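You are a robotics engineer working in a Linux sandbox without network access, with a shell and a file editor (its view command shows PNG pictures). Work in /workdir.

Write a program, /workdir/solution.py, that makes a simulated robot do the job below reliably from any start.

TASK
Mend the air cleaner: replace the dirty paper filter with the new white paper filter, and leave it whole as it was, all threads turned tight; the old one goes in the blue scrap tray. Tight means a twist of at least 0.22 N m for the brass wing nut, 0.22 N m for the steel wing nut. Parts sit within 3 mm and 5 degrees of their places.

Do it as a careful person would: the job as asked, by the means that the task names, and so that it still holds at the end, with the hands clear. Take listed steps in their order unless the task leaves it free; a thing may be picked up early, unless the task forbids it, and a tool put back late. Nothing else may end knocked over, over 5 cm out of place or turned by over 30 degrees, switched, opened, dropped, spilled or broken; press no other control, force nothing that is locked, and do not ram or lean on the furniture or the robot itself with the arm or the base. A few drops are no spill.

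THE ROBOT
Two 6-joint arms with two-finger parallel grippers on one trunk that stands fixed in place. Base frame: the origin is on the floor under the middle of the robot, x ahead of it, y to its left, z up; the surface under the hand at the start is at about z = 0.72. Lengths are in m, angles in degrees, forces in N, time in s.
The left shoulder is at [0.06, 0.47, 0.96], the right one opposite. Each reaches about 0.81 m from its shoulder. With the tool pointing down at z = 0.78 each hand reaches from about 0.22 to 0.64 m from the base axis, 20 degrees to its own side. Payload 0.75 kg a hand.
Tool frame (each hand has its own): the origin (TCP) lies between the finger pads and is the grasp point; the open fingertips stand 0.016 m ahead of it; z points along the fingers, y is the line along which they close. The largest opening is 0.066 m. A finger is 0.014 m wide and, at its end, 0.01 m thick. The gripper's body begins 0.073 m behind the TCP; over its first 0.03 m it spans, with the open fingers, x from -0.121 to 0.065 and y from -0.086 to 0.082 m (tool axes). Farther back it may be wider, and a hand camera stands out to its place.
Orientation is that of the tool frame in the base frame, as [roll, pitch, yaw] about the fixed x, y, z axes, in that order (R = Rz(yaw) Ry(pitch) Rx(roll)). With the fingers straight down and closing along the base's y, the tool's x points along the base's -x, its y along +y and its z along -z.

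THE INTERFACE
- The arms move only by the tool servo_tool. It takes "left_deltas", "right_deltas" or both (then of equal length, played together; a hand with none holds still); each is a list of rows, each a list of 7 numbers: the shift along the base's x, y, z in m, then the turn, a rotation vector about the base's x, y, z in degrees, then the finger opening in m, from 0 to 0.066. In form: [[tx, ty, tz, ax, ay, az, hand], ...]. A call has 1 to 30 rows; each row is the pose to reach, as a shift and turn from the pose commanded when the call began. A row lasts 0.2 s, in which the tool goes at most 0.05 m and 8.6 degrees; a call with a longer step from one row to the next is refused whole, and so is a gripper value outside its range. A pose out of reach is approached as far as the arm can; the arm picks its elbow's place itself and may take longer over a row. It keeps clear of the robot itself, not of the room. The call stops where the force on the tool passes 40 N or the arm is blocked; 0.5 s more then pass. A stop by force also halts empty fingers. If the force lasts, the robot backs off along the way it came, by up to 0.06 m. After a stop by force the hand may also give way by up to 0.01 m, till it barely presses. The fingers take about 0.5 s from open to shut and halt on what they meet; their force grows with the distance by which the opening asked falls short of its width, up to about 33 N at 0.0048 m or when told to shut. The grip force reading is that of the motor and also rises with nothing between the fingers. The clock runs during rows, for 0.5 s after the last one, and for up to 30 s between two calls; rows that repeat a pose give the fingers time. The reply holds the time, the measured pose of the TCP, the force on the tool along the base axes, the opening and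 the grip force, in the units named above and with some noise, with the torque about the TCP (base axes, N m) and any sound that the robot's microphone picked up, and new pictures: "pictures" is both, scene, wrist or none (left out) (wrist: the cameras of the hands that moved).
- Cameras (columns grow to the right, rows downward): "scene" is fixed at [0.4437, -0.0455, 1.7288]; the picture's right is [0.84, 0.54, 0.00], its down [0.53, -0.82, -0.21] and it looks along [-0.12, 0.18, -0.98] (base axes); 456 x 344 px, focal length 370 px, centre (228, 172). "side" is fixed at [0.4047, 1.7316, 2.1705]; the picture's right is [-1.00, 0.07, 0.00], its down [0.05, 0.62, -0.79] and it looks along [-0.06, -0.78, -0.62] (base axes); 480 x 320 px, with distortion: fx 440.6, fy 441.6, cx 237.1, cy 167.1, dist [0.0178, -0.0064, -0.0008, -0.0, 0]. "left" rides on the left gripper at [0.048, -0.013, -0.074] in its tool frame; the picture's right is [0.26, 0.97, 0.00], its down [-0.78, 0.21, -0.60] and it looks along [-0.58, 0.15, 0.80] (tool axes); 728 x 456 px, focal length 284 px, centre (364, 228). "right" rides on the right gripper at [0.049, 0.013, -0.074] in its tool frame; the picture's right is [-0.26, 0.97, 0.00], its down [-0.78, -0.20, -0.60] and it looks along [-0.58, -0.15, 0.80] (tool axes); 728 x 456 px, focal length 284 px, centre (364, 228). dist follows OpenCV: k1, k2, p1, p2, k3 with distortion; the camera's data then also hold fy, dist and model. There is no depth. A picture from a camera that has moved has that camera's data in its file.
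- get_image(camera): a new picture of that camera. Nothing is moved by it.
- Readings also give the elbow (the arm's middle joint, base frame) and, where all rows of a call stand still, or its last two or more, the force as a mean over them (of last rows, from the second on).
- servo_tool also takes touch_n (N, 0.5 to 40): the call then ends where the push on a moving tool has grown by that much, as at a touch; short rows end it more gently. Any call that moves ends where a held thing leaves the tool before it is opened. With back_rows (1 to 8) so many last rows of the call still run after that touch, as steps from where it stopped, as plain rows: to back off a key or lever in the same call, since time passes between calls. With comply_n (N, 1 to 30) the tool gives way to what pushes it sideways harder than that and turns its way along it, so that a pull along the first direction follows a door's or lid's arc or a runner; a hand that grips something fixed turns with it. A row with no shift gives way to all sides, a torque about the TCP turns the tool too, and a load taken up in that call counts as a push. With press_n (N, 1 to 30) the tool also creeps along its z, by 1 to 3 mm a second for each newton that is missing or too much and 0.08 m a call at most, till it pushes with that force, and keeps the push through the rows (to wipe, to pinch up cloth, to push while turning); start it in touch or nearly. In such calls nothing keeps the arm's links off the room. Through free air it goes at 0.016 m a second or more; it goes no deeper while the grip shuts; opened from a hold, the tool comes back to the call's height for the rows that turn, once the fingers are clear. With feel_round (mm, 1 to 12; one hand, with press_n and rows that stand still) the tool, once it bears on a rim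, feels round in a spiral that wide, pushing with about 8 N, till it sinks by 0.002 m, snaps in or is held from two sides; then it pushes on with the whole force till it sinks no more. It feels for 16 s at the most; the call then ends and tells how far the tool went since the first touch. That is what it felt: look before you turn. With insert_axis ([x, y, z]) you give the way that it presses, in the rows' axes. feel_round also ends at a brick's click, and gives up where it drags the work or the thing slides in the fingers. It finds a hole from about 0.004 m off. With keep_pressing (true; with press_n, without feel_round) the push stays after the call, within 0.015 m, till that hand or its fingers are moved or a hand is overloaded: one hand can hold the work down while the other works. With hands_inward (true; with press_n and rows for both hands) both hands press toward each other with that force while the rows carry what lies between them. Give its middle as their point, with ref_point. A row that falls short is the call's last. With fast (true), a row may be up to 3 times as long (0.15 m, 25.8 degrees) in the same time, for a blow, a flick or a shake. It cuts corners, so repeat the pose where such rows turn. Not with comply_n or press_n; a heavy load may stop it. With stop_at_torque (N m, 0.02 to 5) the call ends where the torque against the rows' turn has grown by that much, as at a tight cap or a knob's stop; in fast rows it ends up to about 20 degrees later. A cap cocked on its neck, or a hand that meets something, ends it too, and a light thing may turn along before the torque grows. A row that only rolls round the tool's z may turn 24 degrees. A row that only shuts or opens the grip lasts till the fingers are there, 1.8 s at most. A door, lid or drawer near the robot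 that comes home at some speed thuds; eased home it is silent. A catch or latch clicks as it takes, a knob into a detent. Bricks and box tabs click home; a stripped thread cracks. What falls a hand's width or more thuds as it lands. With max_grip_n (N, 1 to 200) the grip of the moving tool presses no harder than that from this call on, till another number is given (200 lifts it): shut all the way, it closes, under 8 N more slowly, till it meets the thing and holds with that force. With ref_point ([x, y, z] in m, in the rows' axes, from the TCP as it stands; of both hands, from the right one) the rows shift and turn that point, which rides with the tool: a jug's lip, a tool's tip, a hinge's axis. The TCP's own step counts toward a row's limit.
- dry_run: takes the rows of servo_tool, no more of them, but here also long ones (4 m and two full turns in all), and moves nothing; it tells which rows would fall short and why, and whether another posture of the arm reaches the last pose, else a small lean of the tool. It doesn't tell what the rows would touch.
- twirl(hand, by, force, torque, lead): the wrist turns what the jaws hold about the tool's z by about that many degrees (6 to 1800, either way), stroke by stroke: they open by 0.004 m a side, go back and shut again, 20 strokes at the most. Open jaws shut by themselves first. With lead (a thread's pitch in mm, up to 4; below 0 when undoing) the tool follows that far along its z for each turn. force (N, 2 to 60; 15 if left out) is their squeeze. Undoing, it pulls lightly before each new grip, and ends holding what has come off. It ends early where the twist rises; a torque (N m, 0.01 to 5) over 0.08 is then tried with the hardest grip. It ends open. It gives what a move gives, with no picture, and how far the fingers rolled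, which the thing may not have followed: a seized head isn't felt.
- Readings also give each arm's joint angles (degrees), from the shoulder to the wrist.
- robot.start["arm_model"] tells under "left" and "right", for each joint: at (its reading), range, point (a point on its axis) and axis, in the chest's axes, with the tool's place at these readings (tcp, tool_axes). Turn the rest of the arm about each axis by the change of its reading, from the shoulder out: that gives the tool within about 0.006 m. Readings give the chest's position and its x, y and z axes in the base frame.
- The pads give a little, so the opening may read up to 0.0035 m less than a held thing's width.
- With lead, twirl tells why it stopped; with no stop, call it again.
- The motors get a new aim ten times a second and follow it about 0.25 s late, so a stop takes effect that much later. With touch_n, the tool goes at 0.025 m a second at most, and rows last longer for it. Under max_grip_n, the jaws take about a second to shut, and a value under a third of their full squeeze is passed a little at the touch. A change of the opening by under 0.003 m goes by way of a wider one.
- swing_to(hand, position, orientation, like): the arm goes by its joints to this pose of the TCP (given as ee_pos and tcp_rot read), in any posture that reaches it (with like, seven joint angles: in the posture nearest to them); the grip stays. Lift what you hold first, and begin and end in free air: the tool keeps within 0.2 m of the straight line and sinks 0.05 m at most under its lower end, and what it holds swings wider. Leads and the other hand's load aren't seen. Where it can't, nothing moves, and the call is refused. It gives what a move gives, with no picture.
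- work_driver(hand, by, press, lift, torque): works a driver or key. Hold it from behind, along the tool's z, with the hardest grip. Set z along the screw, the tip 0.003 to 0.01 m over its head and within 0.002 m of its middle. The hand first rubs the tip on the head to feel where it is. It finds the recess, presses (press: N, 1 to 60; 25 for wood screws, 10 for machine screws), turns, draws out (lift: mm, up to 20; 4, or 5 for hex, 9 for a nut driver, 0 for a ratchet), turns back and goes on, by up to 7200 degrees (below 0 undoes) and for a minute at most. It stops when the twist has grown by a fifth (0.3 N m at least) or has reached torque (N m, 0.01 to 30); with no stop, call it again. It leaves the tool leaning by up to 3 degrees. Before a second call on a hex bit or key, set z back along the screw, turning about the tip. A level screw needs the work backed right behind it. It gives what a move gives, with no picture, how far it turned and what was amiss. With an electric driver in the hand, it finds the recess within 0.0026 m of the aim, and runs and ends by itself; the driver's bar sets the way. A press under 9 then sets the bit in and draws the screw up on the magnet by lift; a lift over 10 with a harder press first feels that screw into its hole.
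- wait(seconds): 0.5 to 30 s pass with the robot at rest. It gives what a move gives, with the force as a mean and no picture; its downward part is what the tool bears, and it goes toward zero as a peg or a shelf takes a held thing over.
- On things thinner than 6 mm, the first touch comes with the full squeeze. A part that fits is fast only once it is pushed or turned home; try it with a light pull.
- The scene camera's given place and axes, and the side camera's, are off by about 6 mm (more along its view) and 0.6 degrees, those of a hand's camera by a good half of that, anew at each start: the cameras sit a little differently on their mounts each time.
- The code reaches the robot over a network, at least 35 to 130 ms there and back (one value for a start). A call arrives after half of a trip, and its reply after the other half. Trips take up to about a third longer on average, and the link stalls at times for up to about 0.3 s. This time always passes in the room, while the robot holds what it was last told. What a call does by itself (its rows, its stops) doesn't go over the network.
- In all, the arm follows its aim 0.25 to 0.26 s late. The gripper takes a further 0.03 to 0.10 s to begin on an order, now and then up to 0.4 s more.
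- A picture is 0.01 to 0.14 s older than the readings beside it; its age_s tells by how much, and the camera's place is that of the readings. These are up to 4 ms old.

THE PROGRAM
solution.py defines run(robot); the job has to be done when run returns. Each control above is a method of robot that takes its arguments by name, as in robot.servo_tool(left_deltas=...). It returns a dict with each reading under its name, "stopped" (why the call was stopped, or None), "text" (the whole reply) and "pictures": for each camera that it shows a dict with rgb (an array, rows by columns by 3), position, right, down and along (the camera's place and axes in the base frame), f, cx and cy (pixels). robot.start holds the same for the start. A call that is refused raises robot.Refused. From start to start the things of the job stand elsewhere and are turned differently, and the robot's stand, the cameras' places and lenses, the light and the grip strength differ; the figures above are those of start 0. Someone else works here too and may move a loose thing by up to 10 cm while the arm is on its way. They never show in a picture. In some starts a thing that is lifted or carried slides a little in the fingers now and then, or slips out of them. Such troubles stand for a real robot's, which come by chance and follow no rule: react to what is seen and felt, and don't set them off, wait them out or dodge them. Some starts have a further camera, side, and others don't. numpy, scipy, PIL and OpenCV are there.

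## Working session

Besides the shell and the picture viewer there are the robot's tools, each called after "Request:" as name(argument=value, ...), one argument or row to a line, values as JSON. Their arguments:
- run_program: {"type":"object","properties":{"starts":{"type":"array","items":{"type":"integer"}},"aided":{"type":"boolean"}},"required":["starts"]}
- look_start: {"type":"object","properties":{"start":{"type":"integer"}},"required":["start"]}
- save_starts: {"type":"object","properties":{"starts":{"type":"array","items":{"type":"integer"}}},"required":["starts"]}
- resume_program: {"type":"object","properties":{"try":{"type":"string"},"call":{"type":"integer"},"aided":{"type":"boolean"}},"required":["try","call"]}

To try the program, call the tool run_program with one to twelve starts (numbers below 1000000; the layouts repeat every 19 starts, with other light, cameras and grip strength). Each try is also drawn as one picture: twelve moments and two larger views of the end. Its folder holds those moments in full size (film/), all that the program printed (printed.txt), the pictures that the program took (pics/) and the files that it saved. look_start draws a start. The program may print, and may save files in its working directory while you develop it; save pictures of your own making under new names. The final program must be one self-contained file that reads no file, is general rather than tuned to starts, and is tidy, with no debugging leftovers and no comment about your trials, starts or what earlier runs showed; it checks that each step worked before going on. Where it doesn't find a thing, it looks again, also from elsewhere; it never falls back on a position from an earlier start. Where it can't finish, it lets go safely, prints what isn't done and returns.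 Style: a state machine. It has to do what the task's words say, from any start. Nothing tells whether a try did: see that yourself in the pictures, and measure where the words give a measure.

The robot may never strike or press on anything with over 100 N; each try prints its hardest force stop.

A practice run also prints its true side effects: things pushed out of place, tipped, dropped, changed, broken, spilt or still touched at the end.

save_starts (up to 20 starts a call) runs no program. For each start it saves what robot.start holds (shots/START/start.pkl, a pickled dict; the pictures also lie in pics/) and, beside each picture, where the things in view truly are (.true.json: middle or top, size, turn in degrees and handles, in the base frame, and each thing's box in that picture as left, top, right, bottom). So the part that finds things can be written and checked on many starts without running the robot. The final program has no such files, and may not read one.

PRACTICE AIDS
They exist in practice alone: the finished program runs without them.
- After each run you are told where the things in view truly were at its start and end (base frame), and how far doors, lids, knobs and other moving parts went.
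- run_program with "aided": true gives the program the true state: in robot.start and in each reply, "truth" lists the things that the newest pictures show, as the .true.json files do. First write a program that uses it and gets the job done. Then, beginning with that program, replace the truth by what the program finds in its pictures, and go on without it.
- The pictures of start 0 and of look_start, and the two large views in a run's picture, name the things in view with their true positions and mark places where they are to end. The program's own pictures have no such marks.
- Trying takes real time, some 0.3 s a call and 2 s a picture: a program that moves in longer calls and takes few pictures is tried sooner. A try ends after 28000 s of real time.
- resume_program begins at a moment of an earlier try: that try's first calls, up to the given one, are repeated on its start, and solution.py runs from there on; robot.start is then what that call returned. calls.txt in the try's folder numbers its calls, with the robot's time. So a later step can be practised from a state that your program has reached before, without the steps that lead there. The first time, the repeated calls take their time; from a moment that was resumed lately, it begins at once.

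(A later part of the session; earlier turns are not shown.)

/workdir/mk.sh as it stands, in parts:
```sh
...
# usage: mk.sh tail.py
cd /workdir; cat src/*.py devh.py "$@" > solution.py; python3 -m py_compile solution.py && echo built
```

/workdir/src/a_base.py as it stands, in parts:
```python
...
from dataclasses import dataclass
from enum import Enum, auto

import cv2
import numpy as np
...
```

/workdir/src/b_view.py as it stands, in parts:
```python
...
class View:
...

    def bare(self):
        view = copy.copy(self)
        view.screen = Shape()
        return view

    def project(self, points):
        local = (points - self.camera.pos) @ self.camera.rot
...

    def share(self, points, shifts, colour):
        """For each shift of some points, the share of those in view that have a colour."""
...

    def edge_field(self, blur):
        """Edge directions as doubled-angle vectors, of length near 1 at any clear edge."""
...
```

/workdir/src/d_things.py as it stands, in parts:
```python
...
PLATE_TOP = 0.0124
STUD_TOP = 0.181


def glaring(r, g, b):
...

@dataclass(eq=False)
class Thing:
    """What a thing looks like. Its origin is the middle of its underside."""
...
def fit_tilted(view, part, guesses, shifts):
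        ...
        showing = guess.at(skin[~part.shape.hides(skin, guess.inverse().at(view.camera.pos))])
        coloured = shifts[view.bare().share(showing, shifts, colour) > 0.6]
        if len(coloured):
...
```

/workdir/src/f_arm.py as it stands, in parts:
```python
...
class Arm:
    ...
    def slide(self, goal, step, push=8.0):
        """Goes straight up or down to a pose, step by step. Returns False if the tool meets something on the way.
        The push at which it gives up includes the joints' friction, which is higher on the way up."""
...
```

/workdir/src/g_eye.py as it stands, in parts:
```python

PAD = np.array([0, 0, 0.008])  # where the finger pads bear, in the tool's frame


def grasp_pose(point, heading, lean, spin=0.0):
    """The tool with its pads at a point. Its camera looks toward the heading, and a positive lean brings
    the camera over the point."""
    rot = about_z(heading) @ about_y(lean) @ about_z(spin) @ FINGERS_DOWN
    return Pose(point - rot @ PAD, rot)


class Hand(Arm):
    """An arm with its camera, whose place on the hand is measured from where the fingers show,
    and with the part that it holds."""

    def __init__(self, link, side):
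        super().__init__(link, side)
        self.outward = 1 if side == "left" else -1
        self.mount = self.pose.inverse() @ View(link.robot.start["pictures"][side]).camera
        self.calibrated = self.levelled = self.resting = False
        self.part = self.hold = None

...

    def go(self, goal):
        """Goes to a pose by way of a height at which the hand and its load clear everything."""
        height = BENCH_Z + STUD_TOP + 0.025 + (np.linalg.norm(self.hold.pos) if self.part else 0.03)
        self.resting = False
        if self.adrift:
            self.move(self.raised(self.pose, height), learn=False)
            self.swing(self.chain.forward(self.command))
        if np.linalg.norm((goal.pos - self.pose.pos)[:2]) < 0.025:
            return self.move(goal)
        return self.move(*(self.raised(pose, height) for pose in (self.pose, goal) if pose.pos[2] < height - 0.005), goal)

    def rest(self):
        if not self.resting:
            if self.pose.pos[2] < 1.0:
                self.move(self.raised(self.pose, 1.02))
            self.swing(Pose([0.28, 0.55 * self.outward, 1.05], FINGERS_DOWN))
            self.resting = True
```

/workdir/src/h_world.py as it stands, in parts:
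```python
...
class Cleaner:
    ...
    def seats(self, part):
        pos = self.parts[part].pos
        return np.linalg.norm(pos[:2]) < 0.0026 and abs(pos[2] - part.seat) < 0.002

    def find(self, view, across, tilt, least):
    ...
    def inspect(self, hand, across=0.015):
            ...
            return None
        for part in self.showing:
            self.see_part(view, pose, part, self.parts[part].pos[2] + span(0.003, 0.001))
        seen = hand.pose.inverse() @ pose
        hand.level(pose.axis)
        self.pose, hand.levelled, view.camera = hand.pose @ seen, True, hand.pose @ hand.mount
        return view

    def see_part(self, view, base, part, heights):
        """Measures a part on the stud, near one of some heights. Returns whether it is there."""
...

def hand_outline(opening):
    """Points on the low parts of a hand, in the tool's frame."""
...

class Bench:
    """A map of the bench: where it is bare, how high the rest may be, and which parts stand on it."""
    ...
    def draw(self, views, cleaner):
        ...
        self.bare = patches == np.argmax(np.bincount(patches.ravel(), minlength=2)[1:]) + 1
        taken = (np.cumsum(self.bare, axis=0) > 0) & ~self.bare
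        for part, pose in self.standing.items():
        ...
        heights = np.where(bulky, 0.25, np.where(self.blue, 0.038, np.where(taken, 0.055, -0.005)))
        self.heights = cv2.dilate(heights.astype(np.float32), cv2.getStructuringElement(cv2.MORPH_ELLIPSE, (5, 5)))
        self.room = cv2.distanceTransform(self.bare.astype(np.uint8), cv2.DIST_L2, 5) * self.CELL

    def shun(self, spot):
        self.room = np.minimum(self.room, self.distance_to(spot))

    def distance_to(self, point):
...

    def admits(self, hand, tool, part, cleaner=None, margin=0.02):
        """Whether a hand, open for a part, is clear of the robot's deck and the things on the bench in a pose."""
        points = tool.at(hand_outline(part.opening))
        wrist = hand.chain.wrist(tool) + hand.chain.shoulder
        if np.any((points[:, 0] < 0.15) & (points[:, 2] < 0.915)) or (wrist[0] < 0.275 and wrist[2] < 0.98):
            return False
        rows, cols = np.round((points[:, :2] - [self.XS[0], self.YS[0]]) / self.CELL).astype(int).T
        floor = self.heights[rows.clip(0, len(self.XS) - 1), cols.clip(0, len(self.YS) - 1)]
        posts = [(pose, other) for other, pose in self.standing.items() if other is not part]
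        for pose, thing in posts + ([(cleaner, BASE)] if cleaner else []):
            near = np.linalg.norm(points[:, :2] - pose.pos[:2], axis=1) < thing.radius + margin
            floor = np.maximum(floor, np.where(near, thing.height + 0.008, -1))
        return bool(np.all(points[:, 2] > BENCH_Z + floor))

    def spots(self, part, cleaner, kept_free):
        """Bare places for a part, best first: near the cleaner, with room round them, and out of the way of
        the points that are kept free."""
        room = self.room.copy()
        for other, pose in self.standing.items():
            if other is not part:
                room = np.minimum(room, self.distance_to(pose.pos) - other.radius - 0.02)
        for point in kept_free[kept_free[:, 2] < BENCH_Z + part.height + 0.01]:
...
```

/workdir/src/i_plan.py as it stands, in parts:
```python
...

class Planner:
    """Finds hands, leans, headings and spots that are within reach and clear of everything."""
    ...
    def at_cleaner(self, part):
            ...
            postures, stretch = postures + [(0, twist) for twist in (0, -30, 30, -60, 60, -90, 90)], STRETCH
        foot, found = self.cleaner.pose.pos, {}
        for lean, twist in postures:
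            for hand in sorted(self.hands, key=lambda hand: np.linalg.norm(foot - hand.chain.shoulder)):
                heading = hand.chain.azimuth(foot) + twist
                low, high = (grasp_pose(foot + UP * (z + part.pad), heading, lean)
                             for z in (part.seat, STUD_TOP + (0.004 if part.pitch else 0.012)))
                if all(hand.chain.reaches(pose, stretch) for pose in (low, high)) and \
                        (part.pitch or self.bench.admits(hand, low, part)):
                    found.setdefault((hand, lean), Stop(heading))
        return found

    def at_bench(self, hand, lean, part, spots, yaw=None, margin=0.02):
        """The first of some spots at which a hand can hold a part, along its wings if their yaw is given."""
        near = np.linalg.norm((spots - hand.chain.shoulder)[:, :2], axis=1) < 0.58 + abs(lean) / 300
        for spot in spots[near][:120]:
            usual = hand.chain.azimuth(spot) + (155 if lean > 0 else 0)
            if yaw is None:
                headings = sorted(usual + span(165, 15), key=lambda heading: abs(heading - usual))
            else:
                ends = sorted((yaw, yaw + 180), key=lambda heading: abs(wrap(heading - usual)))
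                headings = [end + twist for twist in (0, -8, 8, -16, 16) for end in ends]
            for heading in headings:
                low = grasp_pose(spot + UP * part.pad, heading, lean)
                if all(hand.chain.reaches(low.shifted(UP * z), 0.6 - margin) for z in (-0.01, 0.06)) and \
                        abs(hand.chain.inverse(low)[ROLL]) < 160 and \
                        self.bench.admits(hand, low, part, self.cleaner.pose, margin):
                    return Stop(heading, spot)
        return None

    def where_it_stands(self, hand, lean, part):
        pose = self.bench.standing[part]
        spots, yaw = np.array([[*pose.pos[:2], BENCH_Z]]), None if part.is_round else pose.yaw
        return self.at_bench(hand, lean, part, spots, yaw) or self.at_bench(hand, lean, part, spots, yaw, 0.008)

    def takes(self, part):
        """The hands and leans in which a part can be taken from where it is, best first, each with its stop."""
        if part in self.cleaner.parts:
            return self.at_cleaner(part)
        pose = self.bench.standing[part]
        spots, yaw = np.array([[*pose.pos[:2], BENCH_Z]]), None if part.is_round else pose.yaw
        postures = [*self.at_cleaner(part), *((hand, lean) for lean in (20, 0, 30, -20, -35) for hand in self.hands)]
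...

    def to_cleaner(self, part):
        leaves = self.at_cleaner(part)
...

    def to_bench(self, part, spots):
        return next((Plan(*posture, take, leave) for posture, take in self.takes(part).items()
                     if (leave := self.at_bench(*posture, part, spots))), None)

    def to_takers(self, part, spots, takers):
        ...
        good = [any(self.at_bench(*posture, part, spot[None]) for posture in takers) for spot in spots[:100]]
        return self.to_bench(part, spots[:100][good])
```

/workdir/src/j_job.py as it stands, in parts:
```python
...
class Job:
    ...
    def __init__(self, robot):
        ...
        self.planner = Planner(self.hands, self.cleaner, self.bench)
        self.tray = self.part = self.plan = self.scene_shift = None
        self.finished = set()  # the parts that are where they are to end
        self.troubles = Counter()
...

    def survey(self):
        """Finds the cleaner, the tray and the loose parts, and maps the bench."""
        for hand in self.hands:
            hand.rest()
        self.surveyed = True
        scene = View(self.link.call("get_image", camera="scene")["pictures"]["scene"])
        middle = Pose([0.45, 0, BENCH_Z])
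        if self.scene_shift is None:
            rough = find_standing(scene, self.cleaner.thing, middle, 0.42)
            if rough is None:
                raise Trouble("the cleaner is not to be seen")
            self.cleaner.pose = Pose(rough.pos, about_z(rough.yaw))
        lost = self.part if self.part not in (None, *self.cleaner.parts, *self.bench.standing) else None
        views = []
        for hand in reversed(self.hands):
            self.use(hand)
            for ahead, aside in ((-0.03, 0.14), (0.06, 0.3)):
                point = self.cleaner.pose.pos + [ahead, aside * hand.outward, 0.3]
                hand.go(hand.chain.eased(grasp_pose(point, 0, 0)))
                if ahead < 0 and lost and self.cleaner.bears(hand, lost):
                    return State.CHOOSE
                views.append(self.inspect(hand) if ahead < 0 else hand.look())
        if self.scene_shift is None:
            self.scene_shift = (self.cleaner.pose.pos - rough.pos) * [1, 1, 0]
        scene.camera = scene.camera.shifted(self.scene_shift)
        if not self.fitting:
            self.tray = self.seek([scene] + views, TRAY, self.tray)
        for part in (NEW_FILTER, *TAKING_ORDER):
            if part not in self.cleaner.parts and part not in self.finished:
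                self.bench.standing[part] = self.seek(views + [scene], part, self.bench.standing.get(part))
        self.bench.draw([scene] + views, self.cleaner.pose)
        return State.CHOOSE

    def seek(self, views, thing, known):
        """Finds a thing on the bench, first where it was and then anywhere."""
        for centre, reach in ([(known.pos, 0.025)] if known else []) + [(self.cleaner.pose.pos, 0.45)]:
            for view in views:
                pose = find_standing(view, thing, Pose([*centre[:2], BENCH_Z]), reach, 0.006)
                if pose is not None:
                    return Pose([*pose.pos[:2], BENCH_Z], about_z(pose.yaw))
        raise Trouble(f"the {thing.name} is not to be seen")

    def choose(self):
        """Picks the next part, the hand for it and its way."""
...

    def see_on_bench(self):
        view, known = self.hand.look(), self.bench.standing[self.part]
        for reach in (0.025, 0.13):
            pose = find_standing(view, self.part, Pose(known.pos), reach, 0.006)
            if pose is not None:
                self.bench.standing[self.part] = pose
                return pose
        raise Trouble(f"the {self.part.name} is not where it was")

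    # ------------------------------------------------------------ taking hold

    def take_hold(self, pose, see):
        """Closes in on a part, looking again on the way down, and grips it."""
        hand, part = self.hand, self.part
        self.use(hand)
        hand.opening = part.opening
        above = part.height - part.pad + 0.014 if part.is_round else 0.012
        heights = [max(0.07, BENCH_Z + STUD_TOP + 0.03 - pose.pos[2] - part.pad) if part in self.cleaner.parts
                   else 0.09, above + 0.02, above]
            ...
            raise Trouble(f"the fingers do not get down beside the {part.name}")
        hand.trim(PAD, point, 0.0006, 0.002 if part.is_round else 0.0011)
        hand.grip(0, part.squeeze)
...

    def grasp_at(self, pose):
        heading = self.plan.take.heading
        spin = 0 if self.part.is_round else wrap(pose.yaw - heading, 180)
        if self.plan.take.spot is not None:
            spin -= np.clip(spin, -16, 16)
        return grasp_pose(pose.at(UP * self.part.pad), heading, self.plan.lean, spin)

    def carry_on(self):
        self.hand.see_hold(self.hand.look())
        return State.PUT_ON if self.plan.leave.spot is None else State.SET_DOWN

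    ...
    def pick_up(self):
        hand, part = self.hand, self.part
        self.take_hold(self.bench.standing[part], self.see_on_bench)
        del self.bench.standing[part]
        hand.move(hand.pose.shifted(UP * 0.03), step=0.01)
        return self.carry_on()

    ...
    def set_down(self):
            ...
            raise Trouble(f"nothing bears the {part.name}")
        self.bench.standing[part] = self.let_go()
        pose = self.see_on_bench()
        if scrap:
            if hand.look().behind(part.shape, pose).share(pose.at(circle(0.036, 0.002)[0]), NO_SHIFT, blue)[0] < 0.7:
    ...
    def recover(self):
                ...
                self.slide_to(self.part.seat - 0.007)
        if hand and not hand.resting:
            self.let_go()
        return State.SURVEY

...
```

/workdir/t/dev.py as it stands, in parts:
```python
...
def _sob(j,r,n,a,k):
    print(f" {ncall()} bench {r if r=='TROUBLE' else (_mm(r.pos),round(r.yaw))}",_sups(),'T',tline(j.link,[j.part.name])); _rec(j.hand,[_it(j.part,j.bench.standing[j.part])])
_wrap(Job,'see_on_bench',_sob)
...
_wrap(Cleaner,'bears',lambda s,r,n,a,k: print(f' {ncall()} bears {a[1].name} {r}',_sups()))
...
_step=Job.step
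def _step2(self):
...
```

```bash
cd /workdir && cat > /tmp/e2.py <<'EOF'
import sys; sys.path.insert(0,'/workdir')
from ed import *
sub(B,'''    def bare(self):
        view = copy.copy(self)
        view.screen = Shape()
        return view

''','')
between(B,'    def share(self, points, shifts, colour):','    def edge_field','''    def shows(self, points, colour):
        """Which of a two-dimensional array of points lie on pixels of a colour."""
        return colour(*np.moveaxis(self.sample(self.project(points)), -1, 0))

    def share(self, points, shifts, colour):
        """For each shift of some points, the share of those in view that have a colour."""
        def of_batch(batch):
            moved = points + batch[:, None]
            hidden = self.screen.hides(moved.reshape(-1, 3), self.camera.pos).reshape(len(batch), -1)
            seen = self.clear(self.project(moved), 0) & ~hidden
            return (self.shows(moved, colour) & seen).sum(1) / np.maximum(seen.sum(1), 3)
        return in_batches(of_batch, shifts, 4000)

''')
sub(D,'shifts[view.bare().share(showing, shifts, colour) > 0.6]','shifts[view.shows(showing + shifts[:, None], colour).mean(1) > 0.55]')

# --- hand
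between(G,'PAD = np.array','class Hand','''PAD = np.array([0, 0, 0.008])  # where the finger pads bear, in the tool's frame


def grasp_pose(point, heading, lean, spin=0.0, axis=UP):
    """The tool with its pads at a point of a part whose axis is given. For an upright part the camera looks toward
    the heading, and a positive lean brings the camera over the point."""
    rot = tilt_onto(UP, axis) @ about_z(heading) @ about_y(lean) @ about_z(spin) @ FINGERS_DOWN
    return Pose(point - rot @ PAD, rot)


def hand_outline(opening):
    """Points on the outside of a hand, in the tool's frame."""
    fingers = [(x * side, (opening / 2 + out) * flank, z)
               for x, out, z in ((0.007, 0, 0.016), (0.007, 0.01, 0.016), (0.015, 0.02, -0.02), (0.025, 0.037, -0.032),
                                 (0.025, 0.06, -0.05)) for side in (-1, 1) for flank in (-1, 1)]
    body = grid(np.linspace(-0.121, 0.065, 9), np.linspace(-0.086, 0.086, 9), [-0.063])
    return np.vstack([fingers, body, *(circle(0.06, z, 12)[0] for z in (-0.11, -0.16, -0.21))])


''')
between(G,'    def go(self, goal):','    def rest(self):','''    def go(self, goal):
        """Goes to a pose by way of a height at which the hand and its load clear everything. Between two postures
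        that differ much it hangs the hand straight down, which keeps the wrist from flipping."""
        droop = max(-(hand_outline(WIDE) @ pose.rot[2]).min() for pose in (self.pose, goal))
        height = BENCH_Z + STUD_TOP + 0.025 + max(np.linalg.norm(self.hold.pos) if self.part else 0.03, droop)
        self.resting = False
        if self.adrift:
            self.move(self.raised(self.pose, height), learn=False)
            self.swing(self.chain.forward(self.command))
        swing = angle_between(self.pose.axis, goal.axis)
        if np.linalg.norm((goal.pos - self.pose.pos)[:2]) < 0.025 and swing < 45:
            return self.move(goal)
        way = [self.pose, goal]
        if swing > 60:
            way.insert(1, Pose((self.pose.pos + goal.pos) / 2, grasp_pose(goal.pos, self.chain.azimuth(goal.pos), 0).rot))
        return self.move(*(self.raised(pose, height) for pose in way), goal)

''')
# --- world
between(H,'def hand_outline','class Bench','')
sub(H,'''        return np.linalg.norm(pos[:2]) < 0.0026 and abs(pos[2] - part.seat) < 0.002
''','''        return np.linalg.norm(pos[:2]) < 0.0026 and abs(pos[2] - part.seat) < 0.002 and not self.parts[part].tilted
''')
sub(H,'''        for part in self.showing:
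            self.see_part(view, pose, part, self.parts[part].pos[2] + span(0.003, 0.001))
''','''        for part in self.showing:
            if self.parts[part].tilted:
                self.see_crooked(view, pose, part, self.parts[part], (0, 5), span(0.005, 0.0015), span(0.004, 0.004))
            else:
                self.see_part(view, pose, part, self.parts[part].pos[2] + span(0.003, 0.001))
''')
between(H,'    def see_part(self','class Bench','''    def beside(self, view, base, part):
        """The view, screened by all of the cleaner but one part."""
        return view.behind(BASE.shape + self.shape([other for other in self.showing if other is not part]), base)

    def see_part(self, view, base, part, heights, least=0.58):
        """Measures a part that is upright on the stud, near one of some heights. Returns whether it is there."""
        view = self.beside(view, base, part)
        guess, pivot, slack = base @ Pose(UP * np.mean(heights)), UP * part.pad, 0.003 if part.is_round else 0.0005
        shifts = grid(span(slack, 0.0006), span(slack, 0.0006), heights - np.mean(heights)) @ base.rot.T
        if part.is_round:
            starts = likely_poses(view, part.shape, guess, shifts, 0.0012, count=5)
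        else:
            starts = [best_yaw(view, part.shape, guess, shifts, step=6)]
        pose, support = best_of(fit(view, part.shape, start, pivot, (0.001, 0.001, 0.002), (0.3, 0.3, 5), (3, 2, 2))
                                for start in starts)
        seen = support > least and part.painted(view, pose, NO_SHIFT, 1)[0][0]
        if seen:
            self.parts[part] = base.inverse() @ pose
        return seen

    def see_crooked(self, view, base, part, guess, tilts, across, rises):
        """Measures a round part that may hang askew on the stud. Returns whether it is there."""
        pose, support = fit_tilted(self.beside(view, base, part), part, tippings(base @ guess, part.middle, tilts),
                                   grid(across, across, rises))
        if support > 0.62:
            self.parts[part] = base.inverse() @ pose
        return support > 0.62

    def bears(self, hand, part):
        """Looks whether a part is on the stud, and how."""
        self.parts[part] = Pose(UP * part.seat)
        view, heights = self.inspect(hand) or hand.look(), np.arange(part.seat, STUD_TOP, 0.0012)
        if not (part.is_round and (self.see_part(view, self.pose, part, heights, 0.8) or
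                                   self.see_crooked(view, self.pose, part, Pose(), (0, 10, 20, 30),
                                                    span(0.022, 0.002), heights[::6])) or
                self.see_part(view, self.pose, part, heights)):
            del self.parts[part]
        return part in self.parts


''')
between(H,'        taken = (np.cumsum','        self.heights = cv2.dilate','''        taken = (np.cumsum(self.bare, axis=0) > 0) & ~self.bare & (self.distance_to(cleaner.pos) > 0.11)
        for part, pose in self.standing.items():
            taken &= self.distance_to(pose.at(part.middle)) > part.radius + 0.03
        bulky = cv2.morphologyEx((taken & ~self.blue & (self.distance_to(cleaner.pos) > 0.16)).astype(np.uint8),
                                 cv2.MORPH_OPEN, np.ones((17, 17), np.uint8))
        plate = np.all(np.abs(cleaner.inverse().at(self.cells)[..., :2]) < [0.075, 0.055], axis=2)
        heights = np.select([bulky > 0, self.blue, taken, plate], [0.25, 0.038, 0.055, PLATE_TOP - 0.005], -0.005)
''')
sub(H,'''    def shun(self, spot):
        self.room = np.minimum(self.room, self.distance_to(spot))
''','''    def changes(self, before, after):
        """The places at which two pictures of a fixed camera differ, other than those of the known parts."""
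        pixels = after.project(self.cells)
        change = np.log((after.sample(pixels) + 20) / (after.sample(pixels, before.soft) + 20))
        differs = (np.abs(change - np.median(change, axis=(0, 1))).max(2) > 0.15) & after.clear(pixels)
        for part, pose in self.standing.items():
            differs &= self.distance_to(pose.at(part.middle)) > part.radius + 0.3 * part.height + 0.01
        count, patches = cv2.connectedComponents(differs.astype(np.uint8))
        return [self.cells[patches == patch].mean(0) for patch in range(1, count) if (patches == patch).sum() > 3]

    def shun(self, spot):
        self.room = np.minimum(self.room, self.distance_to(spot) - 0.02)
''')
between(H,'    def admits(self','    def spots(self','''    def admits(self, hand, tool, part, cleaner=None, margin=0.02):
        """Whether a hand, open for a part, is clear of the robot's deck and the things on the bench in a pose,
        even if it is tilted by a few degrees more than it reads."""
        points = tool.at(hand_outline(part.opening))
        wrist = hand.chain.wrist(tool) + hand.chain.shoulder
        if np.any((points[:, 0] < 0.15) & (points[:, 2] < 0.915)) or (wrist[0] < 0.275 and wrist[2] < 0.98):
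            return False
        heights = points[:, 2] - BENCH_Z - 0.07 * np.linalg.norm((points - tool.pos)[:, :2], axis=1)
        rows, cols = np.round((points[:, :2] - [self.XS[0], self.YS[0]]) / self.CELL).astype(int).T
        floor = self.heights[rows.clip(0, len(self.XS) - 1), cols.clip(0, len(self.YS) - 1)]
        posts = [(pose.at(other.middle), other.radius + 0.025 * pose.tilted, other.height)
                 for other, pose in self.standing.items() if other is not part]
        if cleaner:
            posts.append((cleaner.pos, np.where(heights > 0.045, BASE.radius, NECK), BASE.height))
        for middle, radius, height in posts:
            near = np.linalg.norm(points[:, :2] - middle[:2], axis=1) < radius + margin
            floor = np.maximum(floor, np.where(near, height + 0.003, -1))
        return bool(np.all(heights > floor))

''')
sub(H,"self.distance_to(pose.pos) - other.radius - 0.02)","self.distance_to(pose.at(other.middle)) - other.radius - 0.02)")
sub(D,'''STUD_TOP = 0.181
''','''STUD_TOP = 0.181
NECK = 0.03  # the cleaner's radius between its plate and its flange
''')

# --- planner
between(I,'@dataclass\nclass Stop','class Planner','''STEEP = 40  # the greatest lean in which a part is taken to the cleaner or the tray


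@dataclass
class Stop:
    """A place at which a hand takes or leaves a part: a spot on the bench, or the cleaner. The hand comes
    from above, or along its fingers if it is `slanting`."""
    heading: float
    spot: np.ndarray = None
    slanting: bool = False


@dataclass
class Plan:
    """How one hand carries a part from one stop to another. The lean is that against the part's axis."""
    hand: Hand
    lean: float
    take: Stop
    leave: Stop


''')
between(I,'        foot, found = self.cleaner','    def to_cleaner','''        foot, found = self.cleaner.pose.pos, {}
        places = [Pose(foot + UP * z) for z in (part.seat, STUD_TOP + (0.004 if part.pitch else 0.012))]
        if crooked := part in self.cleaner.parts and self.cleaner.parts[part].tilted:
            places.append(self.cleaner.place_of(part))
        for lean, twist in postures:
            for hand in sorted(self.hands, key=lambda hand: np.linalg.norm(foot - hand.chain.shoulder)):
                heading = hand.chain.azimuth(foot) + twist
                tools = [grasp_pose(place.at(UP * part.pad), heading, lean, axis=place.axis) for place in places]
                if all(hand.chain.reaches(tool, stretch) and (part.pitch or self.bench.admits(hand, tool, part))
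                       for tool in tools):
                    found.setdefault((hand, lean), Stop(heading, slanting=crooked))
        return found

    def suits(self, hand, tool, part, slanting, margin):
        """Whether a hand can come down to a pose on the bench, touching nothing and with its wrist well bent."""
        chain, way = hand.chain, -tool.axis if slanting else UP
        near = [tool.shifted(way * gap) for gap in (-0.01, 0.06)]
        if not (all(chain.reaches(pose, 0.6 - margin) for pose in near) and
                all(self.bench.admits(hand, tool.shifted(way * gap), part, self.cleaner.pose, margin)
                    for gap in (0, 0.04))):
            return False
        angles = np.array([chain.inverse(pose) for pose in near + [hand.raised(near[1], z) for z in (0.92, 1.02)]])
        return angles[:, WRIST].min() > 15 and np.abs(angles[:, [FOREARM, ROLL]]).max() < 162

    def at_bench(self, hand, lean, part, spots):
        """The first of some spots at which a hand can stand a part up."""
        near = np.linalg.norm((spots - hand.chain.shoulder)[:, :2], axis=1) < 0.58 + abs(lean) / 300
        for spot in spots[near][:120]:
            for heading in self.headings(hand, lean, spot):
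                if self.suits(hand, grasp_pose(spot + UP * part.pad, heading, lean), part, False, 0.02):
                    return Stop(heading, spot)
        return None

    @staticmethod
    def headings(hand, lean, spot):
        """Headings all round, the handiest first."""
        return hand.chain.azimuth(spot) + (155 if lean > 0 else 0) + np.array(sorted(np.arange(-180, 180, 15), key=abs))

    def at_loose(self, hand, lean, part, margin, slanting):
        """The stop at which a hand can take a loose part: with the fingers closing nearly level, and across
        a nut's wings."""
        pose = self.bench.standing[part]
        axis, spot = pose.axis if pose.tilted else UP, np.array([*pose.pos[:2], max(pose.pos[2] + 0.003, BENCH_Z)])
        headings = self.headings(hand, lean, spot)
        if not part.is_round:
            ends = sorted((pose.yaw, pose.yaw + 180), key=lambda end: abs(wrap(end - headings[0])))
            headings = [end + twist for twist in sorted(span(48 if slanting else 16, 8), key=abs) for end in ends]
        tools = {heading: grasp_pose(spot + axis * part.pad, heading, lean, axis=axis) for heading in headings}
        for heading in sorted(tools, key=lambda heading: round(abs(tools[heading].rot[2, 1]), 1)):
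            if abs(tools[heading].rot[2, 1]) < 0.5 and self.suits(hand, tools[heading], part, slanting, margin):
                return Stop(heading, spot, slanting)
        return None

    def takes(self, part):
        """The hands and leans in which a part can be taken from where it is, best first, each with its stop."""
        if part in self.cleaner.parts:
            return self.at_cleaner(part)
        usual = [*self.at_cleaner(part), *((hand, lean) for lean in (20, 0, 30, -20, -35) for hand in self.hands)]
        steep = [(hand, lean) for lean in (-45, 40, -52, 50, -60, 60, -70, 70, -77) for hand in self.hands]
        found = {}
        for slanting in (True,) if self.bench.standing[part].tilted else (False, True):
            for margin in (0.02, 0.008):
                for posture in usual + steep * slanting:
                    if posture not in found and (stop := self.at_loose(*posture, part, margin, slanting)):
                        found[posture] = stop
            if found:
                break
        return found

''')
sub(I,'''    def to_bench(self, part, spots):
        return next((Plan(*posture, take, leave) for posture, take in self.takes(part).items()
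                     if (leave := self.at_bench(*posture, part, spots))), None)
''','''    def to_bench(self, part, spots, steepest=STEEP):
        return next((Plan(hand, lean, take, leave) for (hand, lean), take in self.takes(part).items()
                     if abs(lean) <= steepest and (leave := self.at_bench(hand, lean, part, spots))), None)
''')
sub(I,"return self.to_bench(part, spots[:100][good])","return self.to_bench(part, spots[:100][good], 90)")

# --- job
sub(J,'''        self.tray = self.part = self.plan = self.scene_shift = None
''','''        self.tray = self.part = self.plan = self.first_scene = None
''')
between(J,'    def survey(self):','    def choose(self):','''    def survey(self):
        """Finds the cleaner, the tray and the loose parts whose places aren't known, and maps the bench."""
        for hand in self.hands:
            hand.rest()
        self.surveyed = True
        scene = View(self.link.call("get_image", camera="scene")["pictures"]["scene"])
        if self.first_scene is None:
            rough = find_standing(scene, self.cleaner.thing, Pose([0.45, 0, BENCH_Z]), 0.42)
            if rough is None:
                raise Trouble("the cleaner is not to be seen")
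            self.cleaner.pose = Pose(rough.pos, about_z(rough.yaw))
        lost = self.part if self.part not in (None, *self.cleaner.parts, *self.bench.standing) else None
        views = []
        for hand in reversed(self.hands):
            self.use(hand)
            for ahead, aside in ((-0.03, 0.14), (0.06, 0.3)):
                point = self.cleaner.pose.pos + [ahead, aside * hand.outward, 0.3]
                hand.go(hand.chain.eased(grasp_pose(point, 0, 0)))
                if ahead < 0 and lost and self.cleaner.bears(hand, lost):
                    return State.CHOOSE
                views.append(self.inspect(hand) if ahead < 0 else hand.look())
        if self.first_scene is None:
            self.first_scene = scene
            scene.camera = scene.camera.shifted((self.cleaner.pose.pos - rough.pos) * [1, 1, 0])
        scene.camera = self.first_scene.camera
        if not self.fitting:
            self.tray = next(self.sightings([scene] + views, TRAY), self.tray)
            if self.tray is None:
                raise Trouble("the tray is not to be seen")
        for part in (NEW_FILTER, *TAKING_ORDER):
            if part not in (*self.cleaner.parts, *self.bench.standing, *self.finished):
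                self.bench.standing[part] = self.search(part, scene, views)
        self.bench.draw([scene] + views, self.cleaner.pose)
        return State.CHOOSE

    def sightings(self, views, thing):
        """The poses in which some pictures show a thing to stand anywhere on the bench."""
        for view in views:
            if pose := find_standing(view, thing, Pose([*self.cleaner.pose.pos[:2], BENCH_Z]), 0.45, 0.006):
                yield Pose([*pose.pos[:2], BENCH_Z], about_z(pose.yaw))

    def search(self, part, scene, views):
        """Finds a loose part. It looks from close by wherever the part seems to be, wherever the bench has changed
        and round the cleaner, first with the nearer hand and then with the other."""
        middle = self.cleaner.pose.pos
        changes = sorted(self.bench.changes(self.first_scene, scene), key=lambda point: np.linalg.norm(point - middle))
        sighted = [pose.pos for pose in islice(self.sightings(views + [scene], part), 1)]
        for rank in range(len(self.hands)):
            for point in sighted + changes[:6] + [middle]:
                hand = sorted(self.hands, key=lambda hand: np.linalg.norm(point - hand.chain.shoulder))[rank]
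                over = hand.chain.eased(grasp_pose([*point[:2], BENCH_Z + 0.24], hand.chain.azimuth(point), 0))
                if hand.chain.reaches(over):
                    self.use(hand)
                    hand.go(over)
                    pose = find_loose(self.look_round(hand), part, point, 0.09)
                    if pose and all(np.linalg.norm(pose.pos - other.pos) > 0.015 for other in self.bench.standing.values()):
                        return pose
        raise Trouble(f"the {part.name} is not to be seen")

    def look_round(self, hand):
        """A picture of the bench, of which the cleaner hides a part."""
        return hand.look().behind(self.cleaner.thing.shape, self.cleaner.pose)

''')
sub(A,"from enum import Enum, auto\n","from enum import Enum, auto\nfrom itertools import islice\n")
between(J,'    def see_on_bench(self):','    # ------------------------------------------------------------ taking hold','''    def see_on_bench(self):
        pose = find_again(self.look_round(self.hand), self.part, self.bench.standing.pop(self.part))
        if pose is None:
            raise Trouble(f"the {self.part.name} is not where it was")
        self.bench.standing[self.part] = pose
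        return pose

''')
between(J,'        above = part.height - part.pad','        hand.trim(PAD, point, 0.0006','''        way, above = self.way_off(pose), part.height - part.pad + 0.014 if part.is_round else 0.012
        if self.plan.take.slanting:
            above += 0.015
        first = max(0.07, BENCH_Z + STUD_TOP + 0.03 - pose.at(UP * part.pad)[2]) if part in self.cleaner.parts else 0.09
        for gap in [first, above + 0.02] + [above] * 4:
            goal = hand.chain.eased(self.grasp_at(pose).shifted(way * gap), 0.595)
            (hand.go if gap == first else hand.move)(goal)
            before, pose = pose, see()
            if np.linalg.norm(pose.pos - before.pos) > 0.025:
                raise Trouble(f"the {part.name} has been moved")
            if gap == above and np.linalg.norm(pose.pos - before.pos) < 0.004:
                break
        else:
            raise Trouble(f"the {part.name} is seen at a new place each time")
        point = pose.at(UP * part.pad)
        hand.trim(PAD, point + way * ((hand.pose.at(PAD) - point) @ way), 0.001)
        hand.slide(Pose(point - hand.pose.rot @ PAD, hand.pose.rot), 0.008)
        if (hand.pose.at(PAD) - point) @ way > 0.005:
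            raise Trouble(f"the fingers do not get down beside the {part.name}")
''')
between(J,'    def grasp_at(self, pose):','    def carry_on','''    def grasp_at(self, pose):
        heading = self.plan.take.heading
        spin = wrap(pose.yaw - heading, 180) if self.part.pitch and self.part in self.cleaner.parts else 0
        return grasp_pose(pose.at(UP * self.part.pad), heading, self.plan.lean, spin, pose.axis if pose.tilted else UP)

    def way_off(self, pose):
        """The direction from which the hand comes to a part."""
        return -self.grasp_at(pose).axis if self.plan.take.slanting else UP

''')
sub(J,'''        self.take_hold(self.bench.standing[part], self.see_on_bench)
        del self.bench.standing[part]
        hand.move(hand.pose.shifted(UP * 0.03), step=0.01)
''','''        self.take_hold(self.bench.standing[part], self.see_on_bench)
        way = unit(self.way_off(self.bench.standing.pop(part)) + 0.2 * UP)
        hand.move(hand.pose.shifted(way * 0.03 / way[2]), step=0.01)
''')
sub(J,'''        hand, part = self.hand, self.part
        self.cleaner.inspect(hand, 0.006)
        if part is SLEEVE''','''        hand, part = self.hand, self.part
        if self.plan.take.slanting:
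            hand.move(hand.carrying(self.on_axis(self.height + 0.012), hand.pose.rot), step=0.002, learn=False)
        self.cleaner.inspect(hand, 0.006)
        if part is SLEEVE''')
sub(J,'''        self.bench.standing[part] = self.let_go()
        pose = self.see_on_bench()
''','''        left = self.let_go()
        if abs(self.plan.lean) > STEEP:
            return State.SURVEY
        self.bench.standing[part] = Pose(left.pos)
        pose = self.see_on_bench()
''')
sub(J,'''        if hand and not hand.resting:
            self.let_go()
''','''        if self.failed in (State.CHOOSE, State.PICK_UP, State.SET_DOWN):
            self.bench.standing.pop(self.part, None)
        if hand and not hand.resting:
            self.let_go()
''')
sub(F,'''        """Goes straight up or down to a pose, step by step.''','''        """Goes straight to a pose above or below, step by step.''')
# dev
sub('t/dev.py',"_wrap(Job,'seek',lambda s,r,n,a,k: print(f' {ncall()} seek {a[1].name}',r if r=='TROUBLE' else _mm(r.pos),_sups()))",
"""_wrap(Job,'search',lambda s,r,n,a,k: print(f' {ncall()} search {a[0].name}',r if r=='TROUBLE' else (_mm(r.pos),r.axis.round(2),round(r.yaw)),_sups(),'T',tline(s.link,[a[0].name])))
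_fl=find_loose
def find_loose(v,part,point,reach):
    r=_fl(v,part,point,reach); h=next(h for h in _JOB[0].hands if not h.resting); print(f' {ncall()} loose {h.side} at {_mm(point)}',r and (_mm(r.pos),r.axis.round(2)),_sups()); _rec(h,[_it(part,r)] if r else []); return r
def _sc(c,r,n,a,k):
    m=len(_SUP); P=c.parts[a[2]]; print(f' {ncall()} crooked {a[2].name} {r} {_mm(P.pos)} ax {P.axis.round(2)}',_sups())
_wrap(Cleaner,'see_crooked',_sc)""")
sub('t/dev.py',"""_sups(),'T',tline(j.link,[j.part.name])); _rec(j.hand,[_it(j.part,j.bench.standing[j.part])])""","""'' if r=='TROUBLE' or not r.tilted else r.axis.round(2),_sups(),'T',tline(j.link,[j.part.name])); _rec(j.hand,[] if r=='TROUBLE' else [_it(j.part,r)])""")
sub('t/dev.py',"""    if self.state not in (State.LEAVE,): ckpt(tag,self)""","""    if self.first_scene: self.first_scene._slopes={}
    if self.state not in (State.LEAVE,): ckpt(tag,self)""")
sub('t/dev.py',"p.take.spot,'leave'","p.take.spot,'slanting'*p.take.slanting,'leave'")
EOF
python3 /tmp/e2.py && ./mk.sh t/dev.py; python3 - <<'EOF'
import pickle
s=pickle.load(open('/workdir/shots/0/start.pkl','rb'))
print(s['arm_model']['left'])
EOF
```

```text
built
{'at': [49.67, 4.17, 0.0, 76.56, -0.05, 99.92, 49.54], 'range': [[-175.0, 175.0], [-104.0, 70.0], [0.0, 0.0], [2.0, 178.0], [-175.0, 175.0], [-105.0, 126.0], [-175.0, 175.0]], 'point': [[0.06, 0.47, -0.0481], [0.06, 0.47, 0.0], [0.06, 0.47, 0.0], [0.1125, 0.4081, 0.2949], [0.2403, 0.2576, 0.3271], [0.3042, 0.1824, 0.3432], [0.3035, 0.1834, 0.2385]], 'axis': [[0.0, 0.0, -1.0], [0.7623, 0.6472, 0.0], [0.0, 0.0, 0.0], [0.7623, 0.6472, 0.0], [-0.6387, 0.7524, -0.1612], [0.7623, 0.6473, 0.0008], [0.0067, -0.0092, 0.9999]], 'slides': [False, False, False, False, False, False, False], 'tcp': [0.3029, 0.1842, 0.1435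], 'tool_axes': [[-1.0, 0.0014, 0.0059], [0.0015, 1.0, 0.0092], [-0.0059, 0.0092, -0.9999]]}
```

```bash
cd /workdir && cat > /tmp/e3.py <<'EOF'
import sys; sys.path.insert(0,'/workdir')
from ed import *
between(G,'        way = [self.pose, goal]','    def rest(self):','''        down = grasp_pose((self.pose.pos + goal.pos) / 2, self.chain.azimuth(goal.pos), 0)
        up, over = ([self.raised(pose, height)] * (pose.pos[2] < height - 0.005) for pose in (self.pose, goal))
        return self.move(*up, *[self.raised(down, height)] * (swing > 60), *over, goal)

''')
EOF
python3 /tmp/e3.py; cat > t/plans.py <<'EOF'
exec(open('/workdir/off.py').read())
import re,os,time
for d in sorted(glob.glob('/workdir/runs/029*')+glob.glob('/workdir/runs/030*')+glob.glob('/workdir/runs/031*')):
    run=os.path.basename(d); T=open(d+'/trace.txt').read().split('\n')
    for i,l in enumerate(T):
        m=re.match(r'== (\d+) CHOOSE',l)
        if m and i+1<len(T) and T[i+1].startswith('   plan'):
            try: j=load(run,m.group(1)+'_CHOOSE')
            except Exception as e: print(run,m.group(1),'load',e); continue
            if not j.surveyed: continue
            t=time.time()
            try: s=j.choose()
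            except Trouble as e: print(run,m.group(1),'TROUBLE',e,'| old',T[i+1]); continue
            if s not in (State.GRASP,State.PICK_UP): continue
            p=j.plan; new=f"{p.hand.side} lean {p.lean} take {round(wrap(p.take.heading))} leave {round(wrap(p.leave.heading))} {p.leave.spot}"
            o=re.match(r'   plan (\w+) lean (\S+) take (\S+) .*leave (\S+) (.*)',T[i+1]); old=f"{o[1]} lean {o[2]} take {o[3]} leave {o[4]} {o[5]}"
            if new!=old or time.time()-t>8: print(run,m.group(1),j.part.name,f'{time.time()-t:.0f}s | new',new,'S'*p.take.slanting,'| old',old)
EOF
timeout 550 python3 t/plans.py
```

```text
Traceback (most recent call last):
  File "/workdir/t/plans.py", line 10, in <module>
    if not j.surveyed: continue
           ^^^^^^^^^^
AttributeError: 'Job' object has no attribute 'surveyed'. Did you mean: 'survey'?
```

```bash
cd /workdir && sed -i "s#glob.glob('/workdir/runs/029\*')+##" t/plans.py && timeout 570 python3 t/plans.py
```

```text
030_start28 139 foam sleeve 1s | new left lean 20 take 112 leave 133 [0.505 0.415 0.72 ]  | old left lean 20 take 112 leave 74 [0.325 0.28  0.72 ]
030_start28 486 foam sleeve 0s | new left lean 20 take 105 leave 112 None  | old left lean 20 take 120 leave 112 None
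030_start28 508 foam sleeve 1s | new left lean 35 take 127 leave 112 None  | old left lean 20 take 127 leave 112 None
030_start33 137 foam sleeve 1s | new right lean 20 take -158 leave -102 [ 0.505 -0.365  0.72 ]  | old right lean 20 take -158 leave -144 [0.37  0.085 0.72 ]
030_start33 425 new filter 0s | new left lean 40 take 115 leave 101 None  | old left lean 35 take 130 leave 101 None
030_start33 704 steel wing nut 1s | new right lean -2 take 51 leave 47 None S | old right lean -20 take 43 leave 46 [ 0.565 -0.17   0.72 ]
031_start42 109 foam sleeve 2s | new left lean 20 take 101 leave 99 [0.61  0.205 0.72 ]  | old left lean 20 take 101 leave 90 [0.295 0.19  0.72 ]
031_start43 122 foam sleeve 1s | new left lean 20 take 107 leave 143 [0.46  0.385 0.72 ]  | old left lean 20 take 107 leave 158 [0.535 0.04  0.72 ]
031_start43 281 new filter 0s | new left lean 20 take 112 leave 107 None  | old left lean 20 take 127 leave 107 None
031_start53 261 dirty filter 0s | new left lean 35 take 112 leave 159 [ 0.432  -0.0849  0.724 ]  | old left lean 35 take 112 leave 143 [ 0.432  -0.0969  0.724 ]
```

```bash
cd /workdir && cat > t/pl2.py <<'EOF'
exec(open('/workdir/off.py').read())
def why(run,ck,side,lean,head,spot,part):
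    j=load(run,ck); h=j.hands[side=='right']; tool=grasp_pose(np.array(spot)+UP*part.pad,head,lean); ch=h.chain
    near=[tool.shifted(UP*g) for g in (-0.01,0.06)]
    print(run,[ch.reaches(p,0.58) for p in near],[j.bench.admits(h,tool.shifted(UP*g),part,j.cleaner.pose,0.02) for g in (0,0.04)])
    print(np.array([ch.inverse(p) for p in near+[h.raised(near[1],z) for z in (0.92,1.02)]]).round())
    pts=tool.at(hand_outline(part.opening)); d=np.linalg.norm(pts[:,:2]-j.cleaner.pose.pos[:2],axis=1); k=np.argsort(d)[:2]; print(d[k],pts[k])
why('030_start28','139_CHOOSE','left',20,74,[0.325,0.28,0.72],SLEEVE)
why('030_start33','137_CHOOSE','right',20,-144,[0.37,0.085,0.72],SLEEVE)
why('031_start42','109_CHOOSE','left',20,90,[0.295,0.19,0.72],SLEEVE)
why('031_start43','122_CHOOSE','left',20,158,[0.535,0.04,0.72],SLEEVE)
j=load('030_start33','425_CHOOSE'); print(j.bench.standing[NEW_FILTER].pos)
why('030_start33','425_CHOOSE','left',35,130,[*j.bench.standing[NEW_FILTER].pos[:2],0.72],NEW_FILTER)
why('030_start33','425_CHOOSE','left',35,115,[*j.bench.standing[NEW_FILTER].pos[:2],0.72],NEW_FILTER)
EOF
python3 t/pl2.py
```

```text
030_start28 [True, True] [False, True]
[[-23.  35. 118. -42.  31. -60.]
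 [-23.  23. 118. -31.  41. -73.]
 [-23.  10. 111. -23.  59. -85.]
 [-23.   3.  98. -20.  77. -93.]]
[0.0725 0.0827] [[0.3975 0.2209 0.8449]
 [0.3769 0.2269 0.8449]]
030_start33 [True, True] [False, True]
[[  64.   73.   38.  -12.   51. -146.]
 [  64.   66.   37.  -11.   59. -148.]
 [  64.   62.   27.  -10.   73. -151.]
 [  64.   53.   28.  -10.   72. -152.]]
[0.0707 0.0748] [[ 0.4276  0.0119  0.8191]
 [ 0.3896 -0.0157  0.802 ]]
031_start42 [True, True] [False, True]
[[ -42.   36.  117.  -49.   20.  -86.]
 [ -42.   23.  117.  -31.   30. -106.]
 [ -42.   11.  110.  -20.   48. -119.]
 [ -42.    4.   97.  -16.   66. -127.]]
[0.0982 0.1003] [[0.3595 0.1532 0.8449]
 [0.338  0.1532 0.8449]]
031_start43 [True, True] [False, True]
[[-45.  74.  37.  10.  51. 153.]
 [-45.  67.  36.   9.  59. 154.]
 [-45.  62.  27.   8.  72. 156.]
 [-45.  53.  27.   8.  71. 157.]]
[0.0711 0.0712] [[0.4151 0.1116 0.7813]
 [0.4232 0.1316 0.7813]]
[0.5845 0.0297 0.72  ]
030_start33 [True, True] [True, True]
[[ -38.   73.   41.  -13.   33. -159.]
 [ -38.   66.   40.  -11.   40. -162.]
 [ -38.   61.   33.   -9.   52. -165.]
 [ -38.   55.   28.   -8.   56. -166.]]
[0.0674 0.074 ] [[ 0.5051 -0.0203  0.8359]
 [ 0.5022 -0.006   0.8428]]
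030_start33 [True, False] [True, True]
[[ -35.   76.   34.  -25.   42. -135.]
 [ -35.   69.   33.  -22.   49. -139.]
 [ -35.   65.   27.  -20.   57. -144.]
 [ -35.   56.   27.  -19.   57. -147.]]
[0.0743 0.075 ] [[ 0.5119 -0.018   0.8694]
 [ 0.4948  0.0019  0.8359]]
```

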